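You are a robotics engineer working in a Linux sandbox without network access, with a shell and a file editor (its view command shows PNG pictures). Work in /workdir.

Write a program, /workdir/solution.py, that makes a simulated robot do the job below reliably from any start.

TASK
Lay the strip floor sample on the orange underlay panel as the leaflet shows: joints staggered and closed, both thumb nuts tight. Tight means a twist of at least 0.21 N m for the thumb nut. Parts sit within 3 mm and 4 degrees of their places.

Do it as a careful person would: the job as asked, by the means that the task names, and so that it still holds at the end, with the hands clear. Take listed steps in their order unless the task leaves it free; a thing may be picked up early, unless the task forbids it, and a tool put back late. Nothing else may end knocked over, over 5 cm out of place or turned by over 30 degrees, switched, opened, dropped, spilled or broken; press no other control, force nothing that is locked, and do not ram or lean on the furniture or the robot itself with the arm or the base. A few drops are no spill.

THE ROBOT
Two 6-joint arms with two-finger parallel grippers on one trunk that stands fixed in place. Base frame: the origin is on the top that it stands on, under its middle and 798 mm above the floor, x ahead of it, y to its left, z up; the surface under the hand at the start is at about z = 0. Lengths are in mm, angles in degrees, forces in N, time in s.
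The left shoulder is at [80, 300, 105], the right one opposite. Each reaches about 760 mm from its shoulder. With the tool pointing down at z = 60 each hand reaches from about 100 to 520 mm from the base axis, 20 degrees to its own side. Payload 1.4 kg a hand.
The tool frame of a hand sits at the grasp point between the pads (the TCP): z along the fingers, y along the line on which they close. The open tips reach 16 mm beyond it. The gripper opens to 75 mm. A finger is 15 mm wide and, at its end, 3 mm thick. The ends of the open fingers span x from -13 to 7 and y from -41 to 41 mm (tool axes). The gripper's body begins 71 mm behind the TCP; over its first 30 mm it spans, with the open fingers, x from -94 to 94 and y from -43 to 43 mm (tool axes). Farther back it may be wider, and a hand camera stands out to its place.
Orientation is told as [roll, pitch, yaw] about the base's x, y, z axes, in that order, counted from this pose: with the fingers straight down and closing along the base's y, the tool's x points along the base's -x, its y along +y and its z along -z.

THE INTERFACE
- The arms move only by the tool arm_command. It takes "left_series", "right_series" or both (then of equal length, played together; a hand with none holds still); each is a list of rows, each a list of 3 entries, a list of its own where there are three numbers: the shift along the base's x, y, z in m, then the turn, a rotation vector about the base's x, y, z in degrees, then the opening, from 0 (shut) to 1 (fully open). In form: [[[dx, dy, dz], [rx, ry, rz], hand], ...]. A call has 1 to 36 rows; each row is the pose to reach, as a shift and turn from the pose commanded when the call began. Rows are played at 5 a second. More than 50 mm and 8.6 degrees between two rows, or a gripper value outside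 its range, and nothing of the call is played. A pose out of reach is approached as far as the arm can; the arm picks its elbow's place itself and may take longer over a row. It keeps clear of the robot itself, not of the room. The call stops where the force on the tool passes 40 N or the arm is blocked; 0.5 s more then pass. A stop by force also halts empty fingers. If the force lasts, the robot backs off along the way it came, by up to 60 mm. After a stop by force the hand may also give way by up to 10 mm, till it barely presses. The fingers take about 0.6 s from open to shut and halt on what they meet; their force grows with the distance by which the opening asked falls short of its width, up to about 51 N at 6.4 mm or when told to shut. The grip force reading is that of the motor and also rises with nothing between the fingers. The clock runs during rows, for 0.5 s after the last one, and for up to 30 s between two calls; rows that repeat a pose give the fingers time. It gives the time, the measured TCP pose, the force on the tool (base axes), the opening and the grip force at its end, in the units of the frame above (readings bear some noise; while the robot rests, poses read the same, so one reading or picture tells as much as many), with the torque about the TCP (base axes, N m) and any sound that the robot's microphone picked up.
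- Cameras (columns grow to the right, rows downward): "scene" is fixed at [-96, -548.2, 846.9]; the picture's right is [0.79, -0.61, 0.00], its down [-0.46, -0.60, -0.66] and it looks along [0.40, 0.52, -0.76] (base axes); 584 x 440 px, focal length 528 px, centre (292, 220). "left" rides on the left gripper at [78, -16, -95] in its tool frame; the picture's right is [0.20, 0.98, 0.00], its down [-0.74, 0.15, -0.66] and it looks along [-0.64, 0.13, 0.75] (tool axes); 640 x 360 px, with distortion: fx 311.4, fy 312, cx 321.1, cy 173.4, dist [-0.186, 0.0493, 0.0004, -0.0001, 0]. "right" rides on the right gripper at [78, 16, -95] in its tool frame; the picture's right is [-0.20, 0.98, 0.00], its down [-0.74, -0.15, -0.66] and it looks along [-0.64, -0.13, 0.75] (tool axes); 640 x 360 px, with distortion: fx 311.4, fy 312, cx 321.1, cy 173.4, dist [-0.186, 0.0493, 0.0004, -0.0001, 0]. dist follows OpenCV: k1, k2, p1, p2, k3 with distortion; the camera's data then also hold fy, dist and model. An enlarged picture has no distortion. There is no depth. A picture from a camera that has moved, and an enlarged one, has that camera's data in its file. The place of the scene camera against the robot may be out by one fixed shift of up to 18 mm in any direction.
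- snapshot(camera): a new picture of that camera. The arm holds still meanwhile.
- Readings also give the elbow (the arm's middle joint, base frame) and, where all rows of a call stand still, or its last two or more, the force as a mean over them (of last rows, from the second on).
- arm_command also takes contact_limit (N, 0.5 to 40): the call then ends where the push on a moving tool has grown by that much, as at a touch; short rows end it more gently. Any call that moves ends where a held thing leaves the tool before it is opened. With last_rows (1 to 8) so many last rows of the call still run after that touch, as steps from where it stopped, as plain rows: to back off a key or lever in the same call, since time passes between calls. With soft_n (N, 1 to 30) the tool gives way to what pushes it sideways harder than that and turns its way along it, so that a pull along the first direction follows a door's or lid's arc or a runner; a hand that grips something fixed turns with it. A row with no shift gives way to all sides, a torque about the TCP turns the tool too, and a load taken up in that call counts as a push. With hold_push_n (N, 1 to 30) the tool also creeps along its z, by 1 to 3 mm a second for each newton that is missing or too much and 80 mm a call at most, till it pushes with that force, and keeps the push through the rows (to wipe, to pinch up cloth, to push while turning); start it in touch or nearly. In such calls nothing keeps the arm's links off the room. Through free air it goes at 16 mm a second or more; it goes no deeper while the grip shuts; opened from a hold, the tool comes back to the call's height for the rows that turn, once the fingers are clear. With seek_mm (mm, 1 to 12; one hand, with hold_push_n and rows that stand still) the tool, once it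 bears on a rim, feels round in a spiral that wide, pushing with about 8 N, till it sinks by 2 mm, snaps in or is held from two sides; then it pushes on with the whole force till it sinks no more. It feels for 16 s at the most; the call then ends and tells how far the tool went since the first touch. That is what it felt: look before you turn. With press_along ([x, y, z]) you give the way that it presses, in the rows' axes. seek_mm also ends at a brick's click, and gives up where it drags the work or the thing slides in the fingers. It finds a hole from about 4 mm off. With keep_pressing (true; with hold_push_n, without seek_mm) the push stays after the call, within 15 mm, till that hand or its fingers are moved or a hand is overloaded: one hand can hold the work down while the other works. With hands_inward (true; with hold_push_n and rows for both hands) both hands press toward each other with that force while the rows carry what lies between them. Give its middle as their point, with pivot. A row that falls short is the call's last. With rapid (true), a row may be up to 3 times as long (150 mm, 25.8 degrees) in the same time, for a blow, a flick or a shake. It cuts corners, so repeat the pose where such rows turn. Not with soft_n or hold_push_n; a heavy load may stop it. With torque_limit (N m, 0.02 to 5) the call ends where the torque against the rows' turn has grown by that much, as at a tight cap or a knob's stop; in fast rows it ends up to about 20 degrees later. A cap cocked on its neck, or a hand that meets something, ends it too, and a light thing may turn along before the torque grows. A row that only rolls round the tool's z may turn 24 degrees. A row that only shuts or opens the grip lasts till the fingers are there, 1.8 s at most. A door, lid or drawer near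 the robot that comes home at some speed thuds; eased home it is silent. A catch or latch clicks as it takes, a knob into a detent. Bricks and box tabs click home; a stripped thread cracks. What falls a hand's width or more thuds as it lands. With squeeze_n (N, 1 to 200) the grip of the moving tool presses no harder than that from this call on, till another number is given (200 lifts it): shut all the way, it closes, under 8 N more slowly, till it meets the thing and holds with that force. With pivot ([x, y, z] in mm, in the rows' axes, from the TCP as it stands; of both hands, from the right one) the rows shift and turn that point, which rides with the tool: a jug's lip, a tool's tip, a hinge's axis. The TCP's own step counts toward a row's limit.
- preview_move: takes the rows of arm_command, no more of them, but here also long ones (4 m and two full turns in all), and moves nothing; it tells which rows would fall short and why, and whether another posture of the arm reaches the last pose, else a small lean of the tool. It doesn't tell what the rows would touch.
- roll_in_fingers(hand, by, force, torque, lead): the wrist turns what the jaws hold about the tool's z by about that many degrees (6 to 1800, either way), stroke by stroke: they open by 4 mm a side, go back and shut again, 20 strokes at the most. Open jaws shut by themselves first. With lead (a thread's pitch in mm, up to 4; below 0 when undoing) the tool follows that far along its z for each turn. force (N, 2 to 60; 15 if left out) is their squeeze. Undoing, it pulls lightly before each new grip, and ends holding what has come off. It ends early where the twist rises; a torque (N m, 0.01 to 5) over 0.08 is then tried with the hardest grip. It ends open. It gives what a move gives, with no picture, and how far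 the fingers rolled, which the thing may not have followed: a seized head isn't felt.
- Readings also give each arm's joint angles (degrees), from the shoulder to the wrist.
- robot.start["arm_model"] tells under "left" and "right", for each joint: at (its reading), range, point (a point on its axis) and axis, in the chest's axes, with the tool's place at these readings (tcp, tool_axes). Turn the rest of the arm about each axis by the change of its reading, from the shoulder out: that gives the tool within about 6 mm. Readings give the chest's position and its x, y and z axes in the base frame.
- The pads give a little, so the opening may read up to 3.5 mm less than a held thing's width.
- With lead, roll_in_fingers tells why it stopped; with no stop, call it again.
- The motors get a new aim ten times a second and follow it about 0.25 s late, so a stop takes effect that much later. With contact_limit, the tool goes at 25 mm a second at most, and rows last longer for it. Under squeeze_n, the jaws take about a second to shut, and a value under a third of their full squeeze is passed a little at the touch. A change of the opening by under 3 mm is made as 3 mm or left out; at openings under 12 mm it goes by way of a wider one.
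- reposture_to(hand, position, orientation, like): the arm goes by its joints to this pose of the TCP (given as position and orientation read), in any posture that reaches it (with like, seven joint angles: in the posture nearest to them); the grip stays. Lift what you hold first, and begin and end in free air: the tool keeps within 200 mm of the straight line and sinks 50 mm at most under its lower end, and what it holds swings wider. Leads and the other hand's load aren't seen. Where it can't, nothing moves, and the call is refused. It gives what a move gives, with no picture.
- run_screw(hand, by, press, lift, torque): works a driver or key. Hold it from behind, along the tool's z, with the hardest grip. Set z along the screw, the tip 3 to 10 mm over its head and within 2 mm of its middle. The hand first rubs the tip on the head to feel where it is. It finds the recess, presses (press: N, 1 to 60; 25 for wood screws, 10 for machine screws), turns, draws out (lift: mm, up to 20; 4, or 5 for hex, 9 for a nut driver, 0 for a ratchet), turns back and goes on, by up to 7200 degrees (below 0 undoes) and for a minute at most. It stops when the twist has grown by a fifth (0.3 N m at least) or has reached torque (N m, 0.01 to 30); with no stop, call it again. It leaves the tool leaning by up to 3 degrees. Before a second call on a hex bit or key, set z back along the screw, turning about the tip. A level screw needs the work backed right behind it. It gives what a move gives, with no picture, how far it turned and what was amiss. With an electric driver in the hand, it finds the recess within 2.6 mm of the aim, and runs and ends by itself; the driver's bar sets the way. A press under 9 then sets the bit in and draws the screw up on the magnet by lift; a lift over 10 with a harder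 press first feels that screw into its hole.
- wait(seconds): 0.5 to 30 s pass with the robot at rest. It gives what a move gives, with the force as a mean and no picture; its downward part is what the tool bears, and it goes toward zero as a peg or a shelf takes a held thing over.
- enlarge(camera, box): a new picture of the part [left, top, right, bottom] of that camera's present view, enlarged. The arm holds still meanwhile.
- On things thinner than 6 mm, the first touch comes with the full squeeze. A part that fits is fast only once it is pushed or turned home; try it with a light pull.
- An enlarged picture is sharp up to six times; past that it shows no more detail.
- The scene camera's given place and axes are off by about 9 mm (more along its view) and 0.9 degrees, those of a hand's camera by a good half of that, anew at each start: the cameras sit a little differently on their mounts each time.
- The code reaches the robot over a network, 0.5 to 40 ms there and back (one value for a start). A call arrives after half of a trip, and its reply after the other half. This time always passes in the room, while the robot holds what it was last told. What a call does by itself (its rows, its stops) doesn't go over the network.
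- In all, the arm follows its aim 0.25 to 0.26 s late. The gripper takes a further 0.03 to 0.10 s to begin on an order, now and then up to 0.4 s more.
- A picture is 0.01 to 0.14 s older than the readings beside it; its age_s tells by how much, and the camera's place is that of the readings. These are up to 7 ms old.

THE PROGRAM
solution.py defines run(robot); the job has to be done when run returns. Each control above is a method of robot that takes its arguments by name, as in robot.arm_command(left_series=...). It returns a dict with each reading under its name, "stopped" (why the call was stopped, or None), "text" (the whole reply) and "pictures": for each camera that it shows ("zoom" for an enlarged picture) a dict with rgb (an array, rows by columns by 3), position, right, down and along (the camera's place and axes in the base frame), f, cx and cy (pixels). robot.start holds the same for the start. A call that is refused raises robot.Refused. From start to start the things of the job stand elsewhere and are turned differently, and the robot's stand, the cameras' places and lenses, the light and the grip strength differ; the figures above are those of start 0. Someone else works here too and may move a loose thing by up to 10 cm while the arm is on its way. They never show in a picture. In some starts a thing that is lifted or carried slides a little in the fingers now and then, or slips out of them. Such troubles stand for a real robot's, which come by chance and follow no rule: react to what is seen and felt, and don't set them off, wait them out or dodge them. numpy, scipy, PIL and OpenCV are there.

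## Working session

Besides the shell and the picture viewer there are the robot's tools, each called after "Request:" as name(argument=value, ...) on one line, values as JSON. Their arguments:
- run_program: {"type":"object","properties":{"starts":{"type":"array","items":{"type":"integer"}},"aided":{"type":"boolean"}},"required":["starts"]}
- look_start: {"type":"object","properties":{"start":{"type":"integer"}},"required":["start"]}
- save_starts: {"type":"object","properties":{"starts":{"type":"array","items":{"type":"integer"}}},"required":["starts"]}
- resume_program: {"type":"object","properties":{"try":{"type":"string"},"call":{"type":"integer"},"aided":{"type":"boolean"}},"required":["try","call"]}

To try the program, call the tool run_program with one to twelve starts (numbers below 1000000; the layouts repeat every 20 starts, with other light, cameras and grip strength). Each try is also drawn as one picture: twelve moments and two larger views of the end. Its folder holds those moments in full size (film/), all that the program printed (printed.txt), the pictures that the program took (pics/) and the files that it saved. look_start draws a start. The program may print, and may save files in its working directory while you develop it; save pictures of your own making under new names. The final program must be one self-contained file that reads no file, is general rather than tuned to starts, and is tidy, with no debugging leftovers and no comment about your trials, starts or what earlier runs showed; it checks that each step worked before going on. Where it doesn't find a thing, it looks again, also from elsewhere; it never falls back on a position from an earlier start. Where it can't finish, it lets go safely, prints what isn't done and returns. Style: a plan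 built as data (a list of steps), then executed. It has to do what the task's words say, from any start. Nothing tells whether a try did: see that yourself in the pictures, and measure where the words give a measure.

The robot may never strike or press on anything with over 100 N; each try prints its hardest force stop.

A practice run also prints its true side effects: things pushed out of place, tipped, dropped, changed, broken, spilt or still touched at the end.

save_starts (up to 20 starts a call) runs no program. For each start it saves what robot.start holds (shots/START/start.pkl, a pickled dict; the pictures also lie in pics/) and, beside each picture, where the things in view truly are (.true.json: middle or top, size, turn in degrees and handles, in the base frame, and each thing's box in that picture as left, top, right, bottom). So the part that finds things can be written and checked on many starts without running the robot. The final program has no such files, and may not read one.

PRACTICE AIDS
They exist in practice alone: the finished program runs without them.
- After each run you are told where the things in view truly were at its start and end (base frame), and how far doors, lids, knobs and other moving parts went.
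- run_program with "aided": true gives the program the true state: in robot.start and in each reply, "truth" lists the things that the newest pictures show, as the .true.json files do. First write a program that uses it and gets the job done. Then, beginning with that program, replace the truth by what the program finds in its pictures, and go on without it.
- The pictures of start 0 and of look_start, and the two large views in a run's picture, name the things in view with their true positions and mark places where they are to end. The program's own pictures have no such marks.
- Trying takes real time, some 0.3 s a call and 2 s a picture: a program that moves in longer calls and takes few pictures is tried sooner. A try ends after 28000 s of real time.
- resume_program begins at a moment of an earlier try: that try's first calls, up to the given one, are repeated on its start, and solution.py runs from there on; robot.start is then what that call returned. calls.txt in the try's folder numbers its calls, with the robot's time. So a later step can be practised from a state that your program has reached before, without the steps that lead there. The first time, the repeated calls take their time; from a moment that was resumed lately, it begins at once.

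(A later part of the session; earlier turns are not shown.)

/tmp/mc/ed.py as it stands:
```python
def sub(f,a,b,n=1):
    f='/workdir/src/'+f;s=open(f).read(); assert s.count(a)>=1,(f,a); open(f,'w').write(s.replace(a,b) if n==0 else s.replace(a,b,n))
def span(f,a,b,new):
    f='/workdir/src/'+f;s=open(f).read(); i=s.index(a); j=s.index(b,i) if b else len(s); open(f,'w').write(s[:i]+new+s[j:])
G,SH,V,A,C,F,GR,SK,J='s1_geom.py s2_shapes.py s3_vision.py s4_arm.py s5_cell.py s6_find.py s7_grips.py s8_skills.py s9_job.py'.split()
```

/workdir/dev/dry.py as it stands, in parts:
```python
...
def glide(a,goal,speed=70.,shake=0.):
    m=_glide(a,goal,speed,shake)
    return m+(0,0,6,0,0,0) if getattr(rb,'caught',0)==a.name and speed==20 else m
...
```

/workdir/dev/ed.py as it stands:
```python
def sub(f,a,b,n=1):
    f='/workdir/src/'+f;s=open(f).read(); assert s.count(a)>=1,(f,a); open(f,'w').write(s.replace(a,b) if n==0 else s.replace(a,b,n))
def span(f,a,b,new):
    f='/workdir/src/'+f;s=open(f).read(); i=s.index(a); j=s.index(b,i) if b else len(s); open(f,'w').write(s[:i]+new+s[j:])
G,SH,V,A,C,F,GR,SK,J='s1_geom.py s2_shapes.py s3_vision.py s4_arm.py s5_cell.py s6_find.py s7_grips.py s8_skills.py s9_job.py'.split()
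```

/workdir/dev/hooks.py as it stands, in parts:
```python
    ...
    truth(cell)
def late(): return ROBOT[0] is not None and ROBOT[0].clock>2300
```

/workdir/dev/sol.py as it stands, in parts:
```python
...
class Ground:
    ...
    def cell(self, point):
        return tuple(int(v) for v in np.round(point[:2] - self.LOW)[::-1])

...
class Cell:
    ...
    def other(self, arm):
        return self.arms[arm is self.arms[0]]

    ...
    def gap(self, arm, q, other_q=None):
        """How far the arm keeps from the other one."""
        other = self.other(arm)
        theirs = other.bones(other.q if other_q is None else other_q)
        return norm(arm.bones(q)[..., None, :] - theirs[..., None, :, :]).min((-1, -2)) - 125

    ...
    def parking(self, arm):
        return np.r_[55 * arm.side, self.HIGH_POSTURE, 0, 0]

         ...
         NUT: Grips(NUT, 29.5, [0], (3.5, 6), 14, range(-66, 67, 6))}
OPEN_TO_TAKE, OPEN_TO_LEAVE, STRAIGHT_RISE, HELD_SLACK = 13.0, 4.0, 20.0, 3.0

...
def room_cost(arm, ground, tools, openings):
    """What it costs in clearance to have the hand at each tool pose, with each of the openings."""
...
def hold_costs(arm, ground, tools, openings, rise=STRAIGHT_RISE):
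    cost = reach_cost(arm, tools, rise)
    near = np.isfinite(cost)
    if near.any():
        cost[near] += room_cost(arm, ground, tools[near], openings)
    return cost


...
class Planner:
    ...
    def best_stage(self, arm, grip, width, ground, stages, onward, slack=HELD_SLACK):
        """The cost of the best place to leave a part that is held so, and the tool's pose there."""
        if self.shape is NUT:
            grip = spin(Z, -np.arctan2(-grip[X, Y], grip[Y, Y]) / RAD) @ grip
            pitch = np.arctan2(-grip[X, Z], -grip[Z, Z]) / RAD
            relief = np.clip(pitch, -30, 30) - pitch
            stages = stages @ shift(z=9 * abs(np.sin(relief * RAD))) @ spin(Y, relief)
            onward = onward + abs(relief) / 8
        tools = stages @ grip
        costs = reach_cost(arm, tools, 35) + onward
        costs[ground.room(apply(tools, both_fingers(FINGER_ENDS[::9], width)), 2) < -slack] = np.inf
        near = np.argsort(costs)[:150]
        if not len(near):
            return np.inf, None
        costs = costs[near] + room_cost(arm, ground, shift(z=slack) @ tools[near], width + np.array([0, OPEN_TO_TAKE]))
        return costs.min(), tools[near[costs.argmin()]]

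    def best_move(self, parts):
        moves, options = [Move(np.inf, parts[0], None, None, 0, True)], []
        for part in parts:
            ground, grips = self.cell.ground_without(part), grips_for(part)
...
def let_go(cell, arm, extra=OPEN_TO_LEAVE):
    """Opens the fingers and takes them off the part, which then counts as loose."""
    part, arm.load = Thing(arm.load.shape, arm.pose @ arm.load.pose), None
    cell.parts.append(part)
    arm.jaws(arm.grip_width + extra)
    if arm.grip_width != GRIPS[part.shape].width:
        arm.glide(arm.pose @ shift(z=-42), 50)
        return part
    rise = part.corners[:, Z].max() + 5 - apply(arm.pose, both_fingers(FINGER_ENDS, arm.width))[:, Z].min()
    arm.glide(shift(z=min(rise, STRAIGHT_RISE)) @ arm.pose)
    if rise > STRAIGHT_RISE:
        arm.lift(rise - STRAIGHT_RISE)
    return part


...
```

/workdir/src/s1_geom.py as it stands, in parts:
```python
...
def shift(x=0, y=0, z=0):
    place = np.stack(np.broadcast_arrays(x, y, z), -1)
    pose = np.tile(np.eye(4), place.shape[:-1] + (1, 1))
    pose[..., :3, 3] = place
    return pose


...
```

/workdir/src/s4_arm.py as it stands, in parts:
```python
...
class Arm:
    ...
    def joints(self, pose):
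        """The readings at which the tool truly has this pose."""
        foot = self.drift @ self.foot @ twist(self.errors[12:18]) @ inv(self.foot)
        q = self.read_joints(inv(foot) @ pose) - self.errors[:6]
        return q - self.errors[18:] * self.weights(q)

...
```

```bash
cd /workdir; cat dev/dry.py; cat build.py; cat dev/lg
```

```text
# dry run of the plan: perfect kinematics, stubbed vision
import sys,os,time,traceback
os.makedirs('/tmp/dry',exist_ok=True)
from data import *
import sol
os.chdir('/tmp/dry')
from fake import Fake
class Dry(Fake):
    class Refused(Exception): pass
    def __init__(s,cell):
        s.start=cell.robot.start;s.r=dict(s.start);s.t=100;s.cell=cell;s.n=0;s.pics=0;s.turn=0;s.prev=None
        s.M={a.name:a.read_pose(cell.parking(a)) for a in cell.arms}
        for a in cell.arms: a.robot=s;a.aim=cell.parking(a);a.command=a.read_pose(a.aim);a.take_note(s.rep());a.calibrated=True
        cell.robot=s
    def arm_command(s,**k):
        s.n+=1;stopped=None
        for a in s.cell.arms:
            R=k.get(a.name+'_series')
            if not R: continue
            assert 1<=len(R)<=36 and all(0<=r[2]<=1 for r in R)
            P=[s.M[a.name]]+[stepped(s.M[a.name],np.r_[np.array(r[0])*1000,r[1]]) for r in R]
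            d=between(np.array(P[:-1]),np.array(P[1:]));f=3 if k.get('rapid') else 1
            assert norm(d[:,:3]).max()<50*f and norm(d[:,3:]).max()<8.6*f,d
            if 'torque_limit' in k:
                i=int((s.turn+np.cumsum(-d[:,5])<2800).sum());s.turn+=-d[:i,5].sum()
                if i<len(R): stopped='torque';P=P[:i+1]
            s.r[a.name+'_torque']=[0,0,.5*(s.turn>2750)]
            if a.load and a.load.shape is NUT and len(R)>5 and d[:,5].sum()<-50 and norm(d[:,:3].sum(0))<30 and a.pose[2,3]<90: s.caught=a.name
            if R[-1][2]>0 and getattr(s,'caught',0)==a.name: s.caught=None
            s.M[a.name]=P[-1];s.t+=len(R)*.2+.5
            w=R[-1][2]*75;T=a.tool(a.read_joints(P[-1]))
            if a.load: w=max(w,a.grip_width-.8)
            else:
                for p in s.cell.parts:
                    l=apply(inv(p.pose)@T,(0,0,12))
                    if (l>p.shape.low-3).all() and (l<p.shape.high+3).all() and s.r[a.name+'_width']>15:
                        w=max(w,28.7 if p.shape is NUT else np.abs((inv(p.pose)@T)[:3,1]).round()@(p.shape.high-p.shape.low)-.8)
                o=s.cell.other(a)
                if o.load and norm(o.pose[:3,3]-T[:3,3])<200: w=max(w,21)
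            s.r[a.name+'_width']=w
        if len(s.cell.laid)!=s.prev: s.prev=len(s.cell.laid);s.turn=0
        return dict(s.rep(),stopped=stopped)
    def snapshot(s,camera): s.pics+=1;return s.start
def fit(thing,views,spread,others=(),effort=1):
    thing.score,thing.ends,thing.seen=.9,[.9,.9],100
    if thing.shape is NUT and rb.turn>2600 and (inv(c.panel.pose)@thing.pose)[2,3]>38: thing.pose=shift(z=40.2-(inv(c.panel.pose)@thing.pose)[2,3])@thing.pose
    return thing
sol.fit=fit
def stock(cell,views=()): cell.sure=True
sol.take_stock=stock
V='-v' in sys.argv
def say(*a):
    if V or a[0] in('TROUBLE',) or (a[0]=='move' and a[4] and ('-m' not in sys.argv or a[3]>30)) or a[0] in ('strokes','sighting') and '-q' not in sys.argv: print('  ',*a[:3 if a[0]=='strokes' else 5 if a[0]=='move' and not V else 99])
dev.say=say;dev.note=dev.truth=dev.checkpoint=dev.motion=lambda *a,**k:0
_glide=Arm.glide
def glide(a,goal,speed=70.,shake=0.):
    m=_glide(a,goal,speed,shake)
    return m+(0,0,6,0,0,0) if getattr(rb,'caught',0)==a.name and speed==20 else m
Arm.glide=glide
_route=Cell.route
def route(c,arm,start,goal):
    r=_route(c,arm,start,goal)
    if r is None and '-r' in sys.argv:
        for q in (start,goal):
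            print('      q',q.round(),arm.tool(q)[:3,3].round(),'room3',c.headroom(arm,q,3).round(),'gap',c.gap(arm,q).round(),[(round(arm.tool(w[-1])[2,3]),round(c.headroom(arm,w[-1])),round(c.headroom(arm,w[-1],5))) for w in c.ascents(arm,q)])
    return r
Cell.route=route
def perturb(c,n):
    R=np.random.default_rng(n);G=shift(400)@flat(*R.uniform(-15,15,2),0,R.uniform(-2.5,2.5))@shift(-400)
    for t in c.things(): t.pose=G@t.pose
    for k in R.choice(12,3,replace=False):
        p=c.parts[k]
        for _ in range(30):
            a=R.uniform(0,2*np.pi);d=R.uniform(40,100);x,y=p.centre[:2]+d*np.array([np.cos(a),np.sin(a)])
            if p.shape is SKIRTING and tilt_of(p.pose)>45: break
            P=lying_poses(c.bare_ground(),p.shape,x,y,yaw_of(p.pose)+R.uniform(-25,25))[0];t=Thing(p.shape,P)
            g=Ground(c.all_but(p),bare=True);pts=apply(P,grid(*(spaced(l,h,8) for l,h in zip(p.shape.low,p.shape.high))))
            if g.heights(pts,3).max()<10 and np.hypot(pts[:,0]-60,np.abs(pts[:,1])-300).min()>50 and np.hypot(pts[:,0],pts[:,1]).min()>60:
                p.pose=P;p.moved=True;break
    print('panel',c.panel.centre[:2].round(),round(yaw_of(c.panel.pose)),'moved',[(p.shape.name,*p.centre.round().tolist(),round(yaw_of(p.pose))) for p in c.parts if hasattr(p,'moved')])
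skip=[int(a[2:]) for a in sys.argv if a.startswith('-s')]
for n in [int(a) for a in sys.argv[1:] if a.isdigit()]:
    c=cached(n);c.sure=True;'-m' in sys.argv and perturb(c,n);rb=Dry(c);t=time.time();print('layout',n)
    for i,step in enumerate(make_plan()):
        if skip and i<skip[0]:
            p=[p for p in c.parts if p.shape is step.shape][0];p.pose=c.panel.pose@step.place;accept(c,p);continue
        try: make_room(c,step.shape,step.place);step.action(c,step.shape,step.place)
        except Trouble as e:
            print('   FAIL',step.name,e,[(p.centre.round().tolist(),round(yaw_of(p.pose))) for p in c.parts+c.disproved if p.shape is step.shape],flush=True)
            if V: traceback.print_exc()
            held=[a for a in c.arms if a.load]
            for a in held: c.parts.append(a.load);a.load=None
            P=[p for p in c.parts if p.shape is step.shape]
            if P: p=P[-1];p.pose=c.panel.pose@step.place;accept(c,p)
    print('   calls',rb.n,'pics',rb.pics,'t',round(rb.t),'cpu',round(time.time()-t),flush=True)
import sys,glob
final='final' in sys.argv
out=[]
for f in sorted(glob.glob('/workdir/src/s*.py')):
    L=open(f).read().rstrip('\n').split('\n')
    if final: L=[l for l in L if not l.rstrip().endswith('#dev')]
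    out.append('\n'.join(L))
txt='\n\n\n'.join(out)+'\n'
if not final:
    txt=txt.replace('import itertools\n','import itertools, sys\nsys.path.insert(0,"/workdir/dev")\nimport hooks as dev\n',1)+'\ndev.attach(globals())\n'
    for a in sys.argv[1:]:
        if a.endswith('.py'): txt+='\n'+open(a).read()
open('/workdir/dev/sol.py','w').write(txt)
if 'lib' not in sys.argv: open('/workdir/solution.py','w').write(txt)
#!/bin/bash
# lg run [pattern to drop]
d=$(ls -d /workdir/runs/*_start$1 | tail -1); grep -v -E "^(learn|spot|misses|leaflet|board|stock| +-?[0-9]|${2:-zzz})" $d/log.txt | sed -E 's/ +/ /g; s/\[ /[/g' | cut -c1-170
```

```bash
cd /workdir; export OMP_NUM_THREADS=1 OPENBLAS_NUM_THREADS=1; python3 build.py lib; cd dev; (timeout 200 python3 dry.py 134 -m -q -r 2>&1 | cut -c1-260 | head -20) & (timeout 200 python3 dry.py 129 -m -q -v 2>&1 | grep -v -E "glide|settle|sighting|stroke|tighten" | cut -c1-200 | tail -60 | head -45 > /tmp/o129); wait; cat /tmp/o129
```

```text
panel [407. -49.] -90 moved [('long strip', 386.0, 247.0, 18.0, -98), ('short strip', 331.0, -241.0, 18.0, -90)]
layout 134
      q [-81.  68.  56. -11.  86.  67.] [ 301. -201.   75.] room3 -7.0 gap -1.0 [(75, -122, -7), (90, -107, 8), (105, -92, 23), (125, -72, 43), (150, -47, 68), (180, -744, 98), (215, -729, 133)]
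      q [55. -8. 88. 62.  0. 67.] [222. 612. 267.] room3 178.0 gap 453.0 [(267, 178, 178), (282, 193, 193), (297, 208, 208), (317, 228, 228), (342, 253, 253), (372, 256, 256), (407, 237, 258)]
   FAIL skirting the left arm can't get out of the way [([350.0, -120.0, 75.0], -90)]
      q [-81.  68.  56. -11.  86.  67.] [ 301. -201.   75.] room3 -7.0 gap -1.0 [(75, -122, -7), (90, -107, 8), (105, -92, 23), (125, -72, 43), (150, -47, 68), (180, -744, 98), (215, -729, 133)]
      q [55. -8. 88. 62.  0. 67.] [222. 612. 267.] room3 178.0 gap 453.0 [(267, 178, 178), (282, 193, 193), (297, 208, 208), (317, 228, 228), (342, 253, 253), (372, 256, 256), (407, 237, 258)]
   FAIL threshold bar the left arm can't get out of the way [([394.0, -366.0, 17.0], 0)]
      q [-81.  68.  56. -11.  86.  67.] [ 301. -201.   75.] room3 -7.0 gap -1.0 [(75, -122, -7), (90, -107, 8), (105, -92, 23), (125, -72, 43), (150, -47, 68), (180, -744, 98), (215, -729, 133)]
      q [55. -8. 88. 62.  0. 67.] [222. 612. 267.] room3 178.0 gap 453.0 [(267, 178, 178), (282, 193, 193), (297, 208, 208), (317, 228, 228), (342, 253, 253), (372, 256, 256), (407, 237, 258)]
   FAIL left thumb nut the left arm can't get out of the way [([607.0, 194.0, 8.0], 0), ([549.0, -441.0, 8.0], 90)]
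      q [-81.  68.  56. -11.  86.  67.] [ 301. -201.   75.] room3 -7.0 gap -1.0 [(75, -122, -7), (90, -107, 8), (105, -92, 23), (125, -72, 43), (150, -47, 68), (180, -744, 98), (215, -729, 133)]
      q [  5.  52.  55.  44. -38. -43.] [611. 223.  74.] room3 34.0 gap 494.0 [(74, 29, 29), (89, 44, 44), (104, 59, 59), (124, 79, 79), (149, 104, 104), (179, 133, 138), (214, 168, 174)]
      q [-81.  68.  56. -11.  86.  67.] [ 301. -201.   75.] room3 -7.0 gap -1.0 [(75, -122, -7), (90, -107, 8), (105, -92, 23), (125, -72, 43), (150, -47, 68), (180, -744, 98), (215, -729, 133)]
      q [  9.  57.  51.  58. -43. -69.] [595. 237.  65.] room3 26.0 gap 499.0 [(65, 26, 26), (80, 41, 41), (95, 56, 56), (115, 76, 76), (140, 100, 100), (170, 129, 129), (205, 161, 161)]
      q [-81.  68.  56. -11.  86.  67.] [ 301. -201.   75.] room3 -7.0 gap -1.0 [(75, -122, -7), (90, -107, 8), (105, -92, 23), (125, -72, 43), (150, -47, 68), (180, -744, 98), (215, -729, 133)]
      q [  1.  49.  54.  66. -18. -80.] [567. 216.  59.] room3 28.0 gap 489.0 [(59, 28, 28), (74, 43, 43), (89, 58, 58), (109, 78, 78), (134, 102, 102), (164, 130, 130), (199, 161, 161)]
      q [-81.  68.  56. -11.  86.  67.] [ 301. -201.   75.] room3 -7.0 gap -1.0 [(75, -122, -7), (90, -107, 8), (105, -92, 23), (125, -72, 43), (150, -47, 68), (180, -744, 98), (215, -729, 133)]
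      q [  9.  55.  56.  52. -44. -79.] [603. 240.  64.] room3 27.0 gap 500.0 [(64, 27, 27), (79, 42, 42), (94, 57, 57), (114, 77, 77), (139, 102, 102), (169, 131, 131), (204, 163, 163)]
      q [-81.  68.  56. -11.  86.  67.] [ 301. -201.   75.] room3 -7.0 gap -1.0 [(75, -122, -7), (90, -107, 8), (105, -92, 23), (125, -72, 43), (150, -47, 68), (180, -744, 98), (215, -729, 133)]
                ~~~~~^^^^^^^^^^^^^^^^^^^^^^^^^^^^^^^^^^^^^^
  File "/workdir/dev/sol.py", line 2176, in fetch
    move = pick_up(cell, planner, on_panel or parts)
  File "/workdir/dev/sol.py", line 2146, in pick_up
    draw_nearer(cell, move.part)
    ~~~~~~~~~~~^^^^^^^^^^^^^^^^^
  File "/workdir/dev/sol.py", line 2134, in draw_nearer
    raise Trouble("the %s had to be drawn nearer" % part.shape.name)
sol.Trouble: the short strip had to be drawn nearer
   move long strip right 12.0 False [ 18.9    0.    22.61   0.   -12.     0.  ]
   move long strip right 12.0 False [ 18.9    0.    22.61   0.   -12.     0.  ]
   width 49.2 0.1
   lean -6.0
   down at [-2.5   0.1  -0.98  0.    0.    0.  ]
   push right 40 [  0.   -34.77  22.97   7.85  -7.85  89.75]
   laid at [-2.5  0.   0.   0.   0.   0. ]
   move skirting left 39.8 True [  86.94   17.19   25.     12.71 -120.95 -120.95]
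   move skirting left 39.8 True [  86.94   17.19   25.     12.71 -120.95 -120.95]
   width 49.2 0.1
   FAIL skirting the way is out of the left arm's reach [([455.0, 30.0, 75.0], 30)]
Traceback (most recent call last):
  File "/workdir/dev/dry.py", line 87, in <module>
    try: make_room(c,step.shape,step.place);step.action(c,step.shape,step.place)
                                            ~~~~~~~~~~~^^^^^^^^^^^^^^^^^^^^^^^^^
  File "/workdir/dev/sol.py", line 2334, in lay_on_pins
    part, arm = thread_on_pins(cell, shape, place, pins, release)
                ~~~~~~~~~~~~~~^^^^^^^^^^^^^^^^^^^^^^^^^^^^^^^^^^^
  File "/workdir/dev/sol.py", line 2306, in thread_on_pins
    arm, reached = carry(cell, shape, shift(z=height) @ place)
                   ~~~~~^^^^^^^^^^^^^^^^^^^^^^^^^^^^^^^^^^^^^^
  File "/workdir/dev/sol.py", line 2198, in carry
    arm, goal = fetch(cell, shape, cell.panel.pose @ place)
                ~~~~~^^^^^^^^^^^^^^^^^^^^^^^^^^^^^^^^^^^^^^
  File "/workdir/dev/sol.py", line 2178, in fetch
    put_down(cell, move.arm, planner)
    ~~~~~~~~^^^^^^^^^^^^^^^^^^^^^^^^^
  File "/workdir/dev/sol.py", line 2090, in put_down
    return let_go(cell, arm, OPEN_TO_TAKE)
  File "/workdir/dev/sol.py", line 2067, in let_go
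    self.follow(self.line(self.pose, goal)[1:], speed=speed, ending=SHAKE * shake if shake else SHAKE[-1:])
                ~~~~~~~~~^^^^^^^^^^^^^^^^^
  File "/workdir/dev/sol.py", line 842, in line
    raise Trouble("the way is out of the %s arm's reach" % self.name)
sol.Trouble: the way is out of the left arm's reach
```

```bash
cd /workdir; export OMP_NUM_THREADS=1 OPENBLAS_NUM_THREADS=1; cat > /tmp/e.py <<'E'
import sys; sys.path.insert(0,'/workdir/dev')
from ed import *
sub(GR,'''        near = np.argsort(costs)[:150]
        if not len(near):
            return np.inf, None
        costs = costs[near] + room_cost(arm, ground, shift(z=slack) @ tools[near], width + np.array([0, OPEN_TO_TAKE]))
''','''        near = np.argsort(costs)[:150]
        if not len(near):
            return np.inf, None
        costs = costs[near] + room_cost(arm, ground, shift(z=slack) @ tools[near], width + np.array([0, OPEN_TO_TAKE]))
        if width != self.grips.width:
            drawn_back = shift(z=slack) @ tools[near] @ shift(z=-DRAW_BACK)
            costs[np.isinf(hold_costs(arm, ground, drawn_back, [width + OPEN_TO_TAKE]))] = np.inf
            costs[self.cell.gap(arm, arm.joints(drawn_back), self.cell.parking(self.cell.other(arm))) < 10] = np.inf
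''')
sub(GR,'OPEN_TO_TAKE, OPEN_TO_LEAVE, STRAIGHT_RISE, HELD_SLACK = 13.0, 4.0, 20.0, 3.0','OPEN_TO_TAKE, OPEN_TO_LEAVE, STRAIGHT_RISE, HELD_SLACK, DRAW_BACK = 13.0, 4.0, 20.0, 3.0, 42.0')
sub(SK,'arm.glide(arm.pose @ shift(z=-42), 50)','arm.glide(arm.pose @ shift(z=-DRAW_BACK), 50)')
E
python3 /tmp/e.py; python3 build.py lib; cd dev; (timeout 300 python3 dry.py 134 9 12 -m -q 2>&1 | cut -c1-200 | head -20) & (timeout 300 python3 dry.py 129 9 14 -m -q 2>&1 | cut -c1-200 | head -25 > /tmp/o129); wait; cat /tmp/o129
```

```text
panel [407. -49.] -90 moved [('long strip', 386.0, 247.0, 18.0, -98), ('short strip', 331.0, -241.0, 18.0, -90)]
layout 134
   calls 535 pics 96 t 1362 cpu 31
panel [394. -70.] -88 moved [('short strip', 423.0, -260.0, 18.0, -3), ('short strip', 230.0, -183.0, 18.0, 79), ('short strip', 207.0, -362.0, 16.0, 82)]
layout 9
   move skirting left 30.4 True
   move skirting left 30.4 True
   calls 536 pics 99 t 1370 cpu 35
panel [451.  36.] 90 moved [('long strip', 379.0, 264.0, 18.0, -109), ('short strip', 182.0, -209.0, 15.0, -2), ('thumb nut', 512.0, -443.0, 7.0, 0)]
layout 12
   calls 916 pics 136 t 1804 cpu 35
panel [381. -72.] -86 moved [('long strip', 207.0, 148.0, 18.0, 115), ('short strip', 253.0, -273.0, 18.0, 118), ('short strip', 632.0, -419.0, 9.0, -90)]
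layout 129
   move short strip None inf True
   FAIL row 4, left strip the short strip had to be drawn nearer []
   move skirting left 83.4 True
   move skirting left 83.4 True
   calls 480 pics 85 t 1264 cpu 28
panel [394. -70.] -88 moved [('short strip', 423.0, -260.0, 18.0, -3), ('short strip', 230.0, -183.0, 18.0, 79), ('short strip', 207.0, -362.0, 16.0, 82)]
layout 9
   move skirting left 30.4 True
   move skirting left 30.4 True
   calls 536 pics 99 t 1370 cpu 35
panel [404. -54.] -89 moved [('long strip', 365.0, 227.0, 18.0, -107), ('long strip', 452.0, 242.0, 18.0, -89), ('short strip', 329.0, -285.0, 18.0, -66)]
layout 14
   calls 534 pics 96 t 1358 cpu 30
```

```bash
cd /workdir; sed -i 's/clock>2300/clock>2800/' dev/hooks.py; python3 build.py; rm -rf src_bak5; cp -r src src_bak5
```

```text
(no output)
```

Request:
run_program(starts=[411,413,415,409], aided=true)

```text
start 411: the program ran to its end; ended at 1727 s after 899 calls; force stops 0; side effects: none; picture: runs/026_start411/film.png
truly, at the start (base frame, mm): underlay panel middle [380.0, 85.0, 36.0], turned -89.0 degrees; long floor strip middle [258.0, 318.0, 18.0], turned -89.0 degrees; short floor strip middle [314.0, -111.0, 18.0], turned 177.0 degrees; short floor strip middle [189.0, -139.0, 17.0], turned -112.0 degrees; long floor strip middle [340.0, 320.0, 18.0], turned -90.0 degrees; long floor strip middle [191.0, 133.0, 18.0], turned -80.0 degrees; short floor strip middle [432.0, -125.0, 18.0], turned -88.0 degrees; short floor strip middle [521.0, -138.0, 18.0], turned -176.0 degrees; long floor strip middle [449.0, 319.0, 18.0], turned -93.0 degrees; skirting board middle [363.0, 495.0, 25.0], turned -5.0 degrees; threshold bar middle [492.0, -288.0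, 18.0], turned -5.0 degrees; thumb nut middle [528.0, 478.0, 9.0], turned -52.0 degrees; thumb nut middle [502.0, -218.0, 16.0], turned -73.0 degrees; blue work board middle [381.0, 85.0, 5.0], turned -89.0 degrees; spirit level middle [680.0, -465.0, 26.0], turned 0.0 degrees; strip floor leaflet middle [716.0, 124.0, 133.0], turned -94.0 degrees
truly, at the end (base frame, mm): underlay panel middle [379.0, 85.0, 36.0], turned -88.0 degrees; long floor strip middle [368.0, 133.0, 41.0], turned -88.0 degrees; short floor strip middle [413.0, 158.0, 41.0], turned -88.0 degrees; short floor strip middle [462.0, 15.0, 41.0], turned -88.0 degrees; long floor strip middle [458.0, 136.0, 41.0], turned -88.0 degrees; long floor strip middle [416.0, 37.0, 41.0], turned -88.0 degrees; short floor strip middle [323.0, 156.0, 41.0], turned -88.0 degrees; short floor strip middle [372.0, 13.0, 41.0], turned -88.0 degrees; long floor strip middle [326.0, 36.0, 41.0], turned -88.0 degrees; skirting board middle [490.0, 88.0, 75.0], turned -88.0 degrees; threshold bar middle [280.0, 81.0, 41.0], turned -88.0 degrees; thumb nut middle [276.0, 172.0, 57.0], turned -32.0 degrees; thumb nut middle [282.0, -8.0, 57.0], turned -39.0 degrees
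row 3, left strip: the long strip slipped out of the fingers
row 3, right strip: the short strip isn't where it was
The floor sample is laid, and both thumb nuts are tight.
cpu 86.1

start 413: the program ran to its end; ended at 1575 s after 810 calls; force stops 0; side effects: none; picture: runs/026_start413/film.png
truly, at the start (base frame, mm): underlay panel middle [391.0, 200.0, 36.0], turned -90.0 degrees; long floor strip middle [190.0, 422.0, 17.0], turned -1.0 degrees; short floor strip middle [203.0, 200.0, 18.0], turned 123.0 degrees; short floor strip middle [363.0, -162.0, 18.0], turned -64.0 degrees; long floor strip middle [357.0, 436.0, 18.0], turned -91.0 degrees; long floor strip middle [438.0, 436.0, 18.0], turned -90.0 degrees; short floor strip middle [460.0, -186.0, 17.0], turned 107.0 degrees; short floor strip middle [585.0, -196.0, 16.0], turned 119.0 degrees; long floor strip middle [521.0, 436.0, 18.0], turned -89.0 degrees; skirting board middle [361.0, 576.0, 34.0], turned 165.0 degrees; threshold bar middle [215.0, -85.0, 18.0], turned 122.0 degrees; thumb nut middle [516.0, 586.0, 12.0], turned -160.0 degrees; thumb nut middle [453.0, -69.0, 16.0], turned 149.0 degrees; spirit level middle [680.0, -365.0, 26.0], turned 0.0 degrees; blue work board middle [392.0, 200.0, 5.0], turned -90.0 degrees
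truly, at the end (base frame, mm): underlay panel middle [392.0, 200.0, 36.0], turned -90.0 degrees; long floor strip middle [382.0, 249.0, 41.0], turned -90.0 degrees; short floor strip middle [472.0, 129.0, 41.0], turned -90.0 degrees; short floor strip middle [427.0, 274.0, 41.0], turned -90.0 degrees; long floor strip middle [472.0, 249.0, 41.0], turned -90.0 degrees; long floor strip middle [427.0, 154.0, 41.0], turned -90.0 degrees; short floor strip middle [382.0, 129.0, 41.0], turned -90.0 degrees; short floor strip middle [337.0, 274.0, 41.0], turned -90.0 degrees; long floor strip middle [337.0, 154.0, 41.0], turned -90.0 degrees; skirting board middle [502.0, 201.0, 75.0], turned -90.0 degrees; threshold bar middle [291.0, 200.0, 41.0], turned -90.0 degrees; thumb nut middle [292.0, 110.0, 57.0], turned 173.0 degrees; thumb nut middle [291.0, 290.0, 57.0], turned -98.0 degrees; blue work board middle [392.0, 200.0, 5.0], turned -90.0 degrees
The floor sample is laid, and both thumb nuts are tight.
cpu 70.0

start 415: the program ran to its end; ended at 1267 s after 692 calls; force stops 0; side effects: none; picture: runs/026_start415/film.png
truly, at the start (base frame, mm): underlay panel middle [391.0, 0.0, 36.0], turned -90.0 degrees; long floor strip middle [299.0, 285.0, 18.0], turned -173.0 degrees; short floor strip middle [255.0, -219.0, 18.0], turned -119.0 degrees; short floor strip middle [357.0, -211.0, 18.0], turned -89.0 degrees; long floor strip middle [195.0, 69.0, 17.0], turned -75.0 degrees; long floor strip middle [438.0, 236.0, 18.0], turned -90.0 degrees; short floor strip middle [494.0, -196.0, 18.0], turned 36.0 degrees; short floor strip middle [593.0, -312.0, 16.0], turned -83.0 degrees; long floor strip middle [562.0, 274.0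, 18.0], turned -160.0 degrees; skirting board middle [377.0, 349.0, 34.0], turned 0.0 degrees; threshold bar middle [283.0, -339.0, 18.0], turned 4.0 degrees; thumb nut middle [379.0, 163.0, 16.0], turned -159.0 degrees; thumb nut middle [481.0, -387.0, 12.0], turned -82.0 degrees; blue work board middle [392.0, 0.0, 5.0], turned -90.0 degrees; spirit level middle [680.0, -565.0, 26.0], turned 0.0 degrees; strip floor leaflet middle [732.0, -21.0, 133.0], turned -88.0 degrees
truly, at the end (base frame, mm): underlay panel middle [391.0, 0.0, 36.0], turned -90.0 degrees; long floor strip middle [299.0, 286.0, 18.0], turned -173.0 degrees; short floor strip middle [427.0, 74.0, 41.0], turned -90.0 degrees; short floor strip middle [472.0, -72.0, 41.0], turned -90.0 degrees; long floor strip middle [472.0, 49.0, 41.0], turned -90.0 degrees; long floor strip middle [427.0, -47.0, 41.0], turned -90.0 degrees; short floor strip middle [615.0, -353.0, 9.0], turned -90.0 degrees; long floor strip middle [381.0, 49.0, 41.0], turned -90.0 degrees; skirting board middle [377.0, 349.0, 34.0], turned 0.0 degrees; threshold bar middle [283.0, -338.0, 18.0], turned 4.0 degrees; thumb nut middle [379.0, 163.0, 16.0], turned -159.0 degrees; thumb nut middle [481.0, -387.0, 12.0], turned -81.0 degrees
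row 4, left strip: the fingers don't get down beside the short strip
row 4, left strip: the short strip had to be drawn nearer
row 4, left strip: the short strip had to be drawn nearer
row 4, left strip: the short strip had to be drawn nearer
row 4, left strip: the short strip had to be drawn nearer
row 4, left strip: the short strip had to be drawn nearer
row 4, left strip: the short strip had to be drawn nearer
row 4, left strip: the short strip had to be drawn nearer
Stopped: too many setbacks. Not done: row 4, left strip; row 4, right strip; skirting; threshold bar; left thumb nut; right thumb nut.
cpu 102.4

start 409: the program ran to its end; ended at 1934 s after 963 calls; force stops 0; side effects: none; picture: runs/026_start409/film.png
truly, at the start (base frame, mm): underlay panel middle [384.0, -68.0, 36.0], turned -89.0 degrees; long floor strip middle [224.0, 245.0, 18.0], turned 120.0 degrees; short floor strip middle [256.0, -314.0, 18.0], turned 92.0 degrees; short floor strip middle [201.0, -127.0, 18.0], turned 67.0 degrees; long floor strip middle [343.0, 167.0, 18.0], turned -90.0 degrees; long floor strip middle [425.0, 169.0, 18.0], turned -89.0 degrees; short floor strip middle [462.0, -312.0, 18.0], turned -3.0 degrees; short floor strip middle [574.0, -390.0, 18.0], turned 67.0 degrees; long floor strip middle [507.0, 171.0, 18.0], turned -87.0 degrees; skirting board middle [414.0, 342.0, 11.0], turned -177.0 degrees; threshold bar middle [347.0, -409.0, 18.0], turned -179.0 degrees; thumb nut middle [366.0, -317.0, 16.0], turned -42.0 degrees; blue work board middle [384.0, -68.0, 5.0], turned -89.0 degrees; strip floor leaflet middle [738.0, -30.0, 133.0], turned -86.0 degrees; spirit level middle [680.0, -615.0, 26.0], turned 0.0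 degrees
truly, at the end (base frame, mm): underlay panel middle [383.0, -67.0, 36.0], turned -89.0 degrees; long floor strip middle [329.0, -116.0, 41.0], turned -89.0 degrees; short floor strip middle [417.0, 6.0, 41.0], turned -89.0 degrees; short floor strip middle [464.0, -138.0, 41.0], turned -89.0 degrees; long floor strip middle [419.0, -114.0, 41.0], turned -89.0 degrees; long floor strip middle [463.0, -18.0, 41.0], turned -89.0 degrees; short floor strip middle [374.0, -139.0, 41.0], turned -89.0 degrees; short floor strip middle [327.0, 5.0, 41.0], turned -89.0 degrees; long floor strip middle [373.0, -19.0, 41.0], turned -89.0 degrees; skirting board middle [494.0, -66.0, 75.0], turned -89.0 degrees; threshold bar middle [284.0, -69.0, 41.0], turned -89.0 degrees; thumb nut middle [284.0, -159.0, 57.0], turned 147.0 degrees; thumb nut middle [282.0, 21.0, 57.0], turned 52.0 degrees
row 2, left strip: the short strip isn't where it was
The floor sample is laid, and both thumb nuts are tight.
cpu 85.7
```

```bash
cd /workdir; dev/lg 415 'zzz' | awk '/STEP row 4, left/{f=1} f' | head -70; grep stock runs/026_start415/log.txt | sed -E 's/.*(\(.sho[^)]*\)).*/\1/' | head -12
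```

```text
STEP row 4, left strip
move short strip None inf True None
push right 0 [6.05 -25.75 17.86 -0. 46.59 173.87]
 glide right [-2.97 -0.73 -6.69 -0.24 0.87 -0.14] [-0.4, 0.6, 0.6]
TROUBLE row 4, left strip the fingers don't get down beside the short strip
[59] refind panel s0.77 e[0.87 0.74] n1263 [-0.21 0.67 -0.71 0.06 -0.06 0. ] t 772.7
move short strip None inf True None
push right 0 [-9.78 -29.21 16.69 -40. 0. 0. ]
 glide right [0.07 -1.02 -1.45 -0.09 0.05 -0.02] [-4.7, 0.6, -0.5]
 settle right [0.41 0.74 1.15 0.12 -0.04 0.09]
 settle right [1.35 0.48 3.13 0.14 -0.34 -0.02]
 settle right [0.05 0.02 1.94 0.01 0.06 0.08]
 glide right [-4.24 -0.85 -5.07 -0.08 1.11 -0.28] [-0.6, 0.4, -0.5]
 glide right [-1.56 -0.67 -6.2 -0.05 0.71 -0.3 ] [-1.7, -0.4, 0.5]
TROUBLE row 4, left strip the short strip had to be drawn nearer
[60] refind panel s0.73 e[0.75 0.61] n1262 [-0.08 0.63 -0.69 -0.09 -0.02 0.07] t 849.7
move short strip None inf True None
push right 0 [-9.89 34.21 16.69 40. 0. -0. ]
 glide right [0.36 0.49 1.02 0.02 0.11 0.03] [0.8, -0.4, -0.3]
 glide right [-4.49 0.16 -6.48 -0.09 1.15 -0.04] [0.2, -0.2, -0.1]
 glide right [0.48 -1.61 -2.81 -0.18 0.15 -0.19] [-1.7, 0.1, -1.4]
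TROUBLE row 4, left strip the short strip had to be drawn nearer
[61] refind panel s0.80 e[0.82 0.76] n1308 [0.98 -0.95 -0.8 0.05 0.05 -0.09] t 923.8
move short strip None inf True None
push right 0 [8.03 30.33 17.86 0. -46.59 173.87]
 glide right [0.19 -0.82 1.42 0. -0.16 0.07] [1.8, 0.6, 0.2]
 settle right [-0.13 0.28 -0.52 0.01 -0.06 0.07]
 glide right [-23.01 -1.53 -25.43 0.19 6.57 -0.72] [3.5, 0.6, 1.1]
 glide right [-15.44 -2.44 -21.28 0.14 5.07 -0.87] [-1.8, 0.2, 1.4]
TROUBLE row 4, left strip the short strip had to be drawn nearer
[62] refind panel s0.74 e[0.72 0.78] n1451 [0. 0.55 -0.64 0.17 -0.1 -0.16] t 998.5
move short strip None inf True None
push right 0 [9.78 -29.21 16.69 -0. 61.56 169.14]
 glide right [0.14 0.37 -2.35 -0. 0.34 -0.14] [-0.6, -0.5, -0.6]
 settle right [0.46 -0. 1.13 0.07 -0.15 0.05]
 settle right [-0.46 -0.34 2.15 0.16 -0.26 0.05]
 settle right [0.52 -0.81 1.72 -0.13 -0.05 0.04]
 glide right [-4.65 -0.33 -6.34 -0.11 1.59 -0.2 ] [0.4, -0.2, 0.7]
 glide right [0.17 -0.62 -3.27 -0.22 0.59 -0.25] [-0.2, 0.3, -0.8]
TROUBLE row 4, left strip the short strip had to be drawn nearer
[63] refind panel s0.78 e[0.74 0.75] n1346 [-1.15 -0.92 -0.18 -0.02 -0.05 0.13] t 1080.4
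move short strip None inf True None
push right 0 [8.03 30.33 17.86 0. -46.59 173.87]
 glide right [1.09 -0.51 0.52 -0.05 -0.15 -0.06] [0.0, 0.6, -0.7]
 settle right [-0.14 -1.39 0.38 0.04 0.05 -0.15]
 settle right [-0.31 0.55 -0.62 0.02 0.05 0.25]
 glide right [-22.65 -0.03 -26.83 0.32 6.28 -0.55] [2.2, 0.1, 2.0]
 glide right [-16.49 -0.04 -21.49 0.24 4.88 -0.49] [1.7, 0.2, 1.9]
TROUBLE row 4, left strip the short strip had to be drawn nearer
[64] refind panel s0.73 e[0.64 0.76] n1262 [0.61 0.52 -0.92 -0.15 -0.16 0.15] t 1157.9
move short strip None inf True None
push right 0 [9.78 -29.21 16.69 -0. 61.56 169.14]
 glide right [0.18 0.22 -1.51 -0.01 0.14 -0.08] [-0.2, -0.1, -0.1]
 settle right [0.28 -0.79 1.22 -0.12 -0.05 0.01]
 settle right [0.47 0.86 1.18 -0.02 -0.35 0.1 ]
 settle right [-0.96 0.48 -1.3 0.08 0.04 0.03]
 glide right [-5.36 -0.91 -6.18 0.09 1.69 -0.22] [0.5, 0.5, 1.1]
 glide right [-0.19 -1.29 -1.16 -0.03 0.4 -0.17] [-0.4, -0.5, 0.0]
TROUBLE row 4, left strip the short strip had to be drawn nearer
[65] refind panel s0.74 e[0.76 0.77] n1267 [0.03 0.04 -1.22 -0.03 -0.09 -0.09] t 1238.5
move short strip None inf True None
push right 0 [8.03 30.33 17.86 0. -46.59 173.87]
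 glide right [-0.13 0.52 -1.16 0.02 0.16 0.2 ] [-0.6, -0.2, -0.1]
 settle right [-0.26 -0.07 0.89 -0.06 -0.05 -0.12]
 glide right [-23.03 -1.28 -26.77 0.5 6.79 -0.69] [1.1, 0.0, 2.1]
 glide right [-1.09 -1.15 -1.52 0.27 0.12 -0.39] [-1.2, 0.0, -0.8]
TROUBLE row 4, left strip the short strip had to be drawn nearer
TRUE short floor strip [-74. 36. 32.] 0.0 0 panel [391.0, 0.0] -90.0
TRUE short floor strip [72. 81. 32.] 0.0 0 panel [391.0, 0.0] -90.0
TRUE long floor strip [-49. 81. 32.] 0.0 0 panel [391.0, 0.0] -90.0
('sho', 268.0, -214.0, 17.0, -116, np.float64(0.72)
('sho', 654.0, -333.0, 5.0, 95, np.float64(0.63)
('sho', 625.0, -336.0, 9.0, -87, np.float64(0.63)
('sho', 626.0, -335.0, 6.0, -87, np.float64(0.63)
('sho', 636.0, -334.0, 6.0, 91, np.float64(0.66)
('sho', 625.0, -335.0, 9.0, -87, np.float64(0.7)
('sho', 636.0, -337.0, 11.0, 91, np.float64(0.69)
('sho', 624.0, -335.0, 9.0, -88, np.float64(0.66)
```

View /workdir/runs/026_start415/film.png

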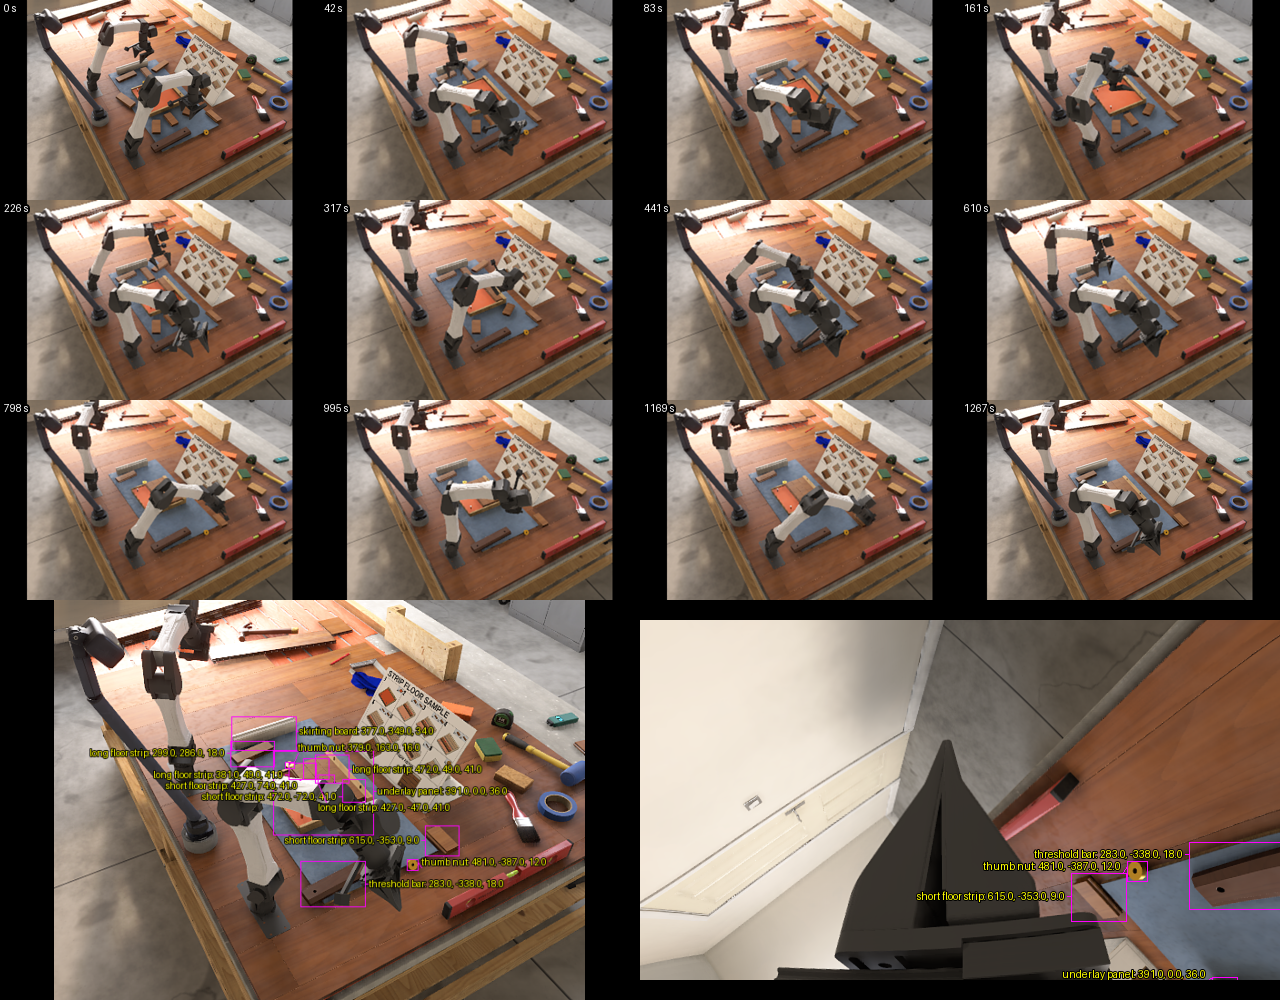

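```bash
cd /workdir; ls -l --time-style=full-iso runs/026_start*/film.png runs/026_start*/n001* | cut -c30-130; grep stock runs/026_start415/log.txt | head -1 | sed 's/np.float64//g' | cut -c1-700; for s in 411 409; do echo; dev/lg $s '   (glide|settle)|stroke|TRUE' | grep -B7 -A3 TROUBLE; done; grep -c sway runs/026_start*/log.txt
```

```text
630 1970-01-01 00:00:00.000000000 +0000 runs/026_start409/film.png
090 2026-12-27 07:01:28.319739735 +0000 runs/026_start409/n001_refind.jpg
665 1970-01-01 00:00:00.000000000 +0000 runs/026_start411/film.png
130 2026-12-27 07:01:20.772353946 +0000 runs/026_start411/n001_refind.jpg
105 1970-01-01 00:00:00.000000000 +0000 runs/026_start413/film.png
259 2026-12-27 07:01:42.440453057 +0000 runs/026_start413/n001_refind.jpg
889 1970-01-01 00:00:00.000000000 +0000 runs/026_start415/film.png
276 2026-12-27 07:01:21.185679682 +0000 runs/026_start415/n001_refind.jpg
stock [('ski', 369.0, 359.0, 34.0, 2, (0.74)), ('lon', 435.0, 248.0, 17.0, -88, (0.82)), ('lon', 197.0, 71.0, 16.0, -73, (0.75)), ('lon', 557.0, 291.0, 18.0, -157, (0.74)), ('lon', 293.0, 292.0, 17.0, -171, (0.68)), ('thr', 300.0, -333.0, 18.0, 6, (0.78)), ('sho', 507.0, -183.0, 17.0, 38, (0.77)), ('sho', 370.0, -203.0, 18.0, -88, (0.76)), ('sho', 615.0, -295.0, 13.0, 100, (0.72)), ('sho', 268.0, -214.0, 17.0, -116, (0.72)), ('thu', 501.0, -374.0, 11.0, 89, (0.78)), ('thu', 378.0, 172.0, 16.0, 0, (0.66))]

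move long strip left 2.3 False [8.9 0. 19.61 0. -12. 0. ]
[36] inspect long strip s0.81 e[0.8 0.78] n285 [0.64 0.04 1.88 -0.46 0.1 0.15] [0.83 0.83 0.68] t 495.9
move long strip left 2.3 False [8.9 0. 19.61 0. -12. 0. ]
[37] last long strip s0.94 e[0.33 0.81] n65 [-0.24 -0.33 -0.24 -0.35 0.13 0.1 ] 0.69 t 500.9
width 49.3 51.8
sighting 0.65 [-0. 25. 25.] [-32. 17. 100. 56. -11. 56.]
 STOP left 514.7 stopped in row 7 (left hand): the held thing left the tool; the commanded pose is now the measured one
TROUBLE row 3, left strip the long strip slipped out of the fingers
[38] refind panel s0.78 e[0.71 0.76] n1371 [-0.11 0.35 -0.23 -0.12 -0.06 -0.19] t 570.0
move long strip left 4.0 False [18.9 0. 19.61 0. -12. 0. ]
[39] inspect long strip s0.74 e[0.76 0.66] n276 [0.25 0.1 2.34 0.33 0.82 -0.43] [0.69 0.7 0.58] t 589.5
--
laid at [2.29 -0.66 -0.04 -0.05 0.01 -0. ]
CHECKPOINT call 353 row 3, right strip t 638.0
STEP row 3, right strip
move short strip right 3.1 False [2.14 -0. 19.88 28.16 -0. 177.78]
[46] inspect short strip s0.84 e[0.69 0.87] n165 [0.4 -0.16 0.27 0.42 0.3 -0.18] [0.85 0.85 0.78] t 650.2
move short strip right 3.1 False [2.14 -0. 19.88 28.16 -0. 177.78]
[47] last short strip s0.04 e[0.12 0.12] n71 [-0.59 0.29 0.15 -0.01 0.08 -0.39] 0.08 t 654.6
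TROUBLE row 3, right strip the short strip isn't where it was
[48] refind panel s0.77 e[0.78 0.69] n1250 [0.01 -0.15 -0.68 -0.08 -0.31 0.13] t 710.1
move short strip right 3.0 False [2.14 -0. 19.88 28.16 -0. 177.78]
[49] inspect short strip s0.87 e[0.65 0.79] n175 [-1.57 1.88 -0.96 0.36 0.38 -0.47] [0.88 0.87 0.74] t 724.3

[20] panel panel s0.89 e[0.91 0.86] n275 [1.57 0.84 -0.14 0.14 -0.05 -0.24] t 345.5
[21] laid short strip s0.80 e[0.43 0.82] n169 [0.3 0.01 -0.03 0. -0.01 -0.01] t 345.5
laid at [-0.55 0.01 -0.03 0. -0.01 -0.01]
CHECKPOINT call 190 row 2, left strip t 346.6
STEP row 2, left strip
move short strip right 3.7 False [1.1 -0. 19.61 18.82 -0. 179.01]
[22] inspect short strip s0.14 e[0.09 0.12] n211 [1.46 -1.45 0.09 0.03 -0.03 -0.23] [0.14 0.14 0.12] t 354.4
TROUBLE row 2, left strip the short strip isn't where it was
[23] refind panel s0.86 e[0.86 0.85] n1564 [0.18 0.16 -0.19 0.03 -0.02 -0.11] t 405.3
move short strip right 5.5 False [-8.9 -0. 22.61 18.82 -0. 179.01]
[24] inspect short strip s0.91 e[0.89 0.83] n217 [-1.33 -0.3 0.98 0.54 0.05 -0.06] [0.9 0.9 0.7] t 420.6
runs/026_start409/log.txt:3
runs/026_start411/log.txt:4
runs/026_start413/log.txt:2
runs/026_start415/log.txt:0
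```

```bash
cd /workdir; for d in runs/026_start*; do ls -l --time-style=full-iso $d/mot.pkl | cut -c30-130; done; ls -l --time-style=full-iso runs/024_start*/mot.pkl | cut -c30-130
```

```text
90 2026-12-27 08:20:47.484653195 +0000 runs/026_start409/mot.pkl
13 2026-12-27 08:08:23.185728519 +0000 runs/026_start411/mot.pkl
52 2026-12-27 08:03:28.928609391 +0000 runs/026_start413/mot.pkl
81 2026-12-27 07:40:29.872551224 +0000 runs/026_start415/mot.pkl
90 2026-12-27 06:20:51.312349673 +0000 runs/024_start219/mot.pkl
75 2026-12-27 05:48:18.801443389 +0000 runs/024_start300/mot.pkl
17 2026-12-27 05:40:30.688247575 +0000 runs/024_start301/mot.pkl
33 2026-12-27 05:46:50.073217035 +0000 runs/024_start302/mot.pkl
93 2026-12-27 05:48:41.150928904 +0000 runs/024_start303/mot.pkl
13 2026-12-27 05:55:02.317583666 +0000 runs/024_start304/mot.pkl
46 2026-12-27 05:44:29.720568217 +0000 runs/024_start305/mot.pkl
86 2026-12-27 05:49:02.676269170 +0000 runs/024_start306/mot.pkl
11 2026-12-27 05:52:00.456276668 +0000 runs/024_start307/mot.pkl
84 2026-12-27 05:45:57.908261376 +0000 runs/024_start308/mot.pkl
52 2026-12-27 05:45:44.312260803 +0000 runs/024_start310/mot.pkl
87 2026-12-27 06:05:51.416311717 +0000 runs/024_start312/mot.pkl
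```

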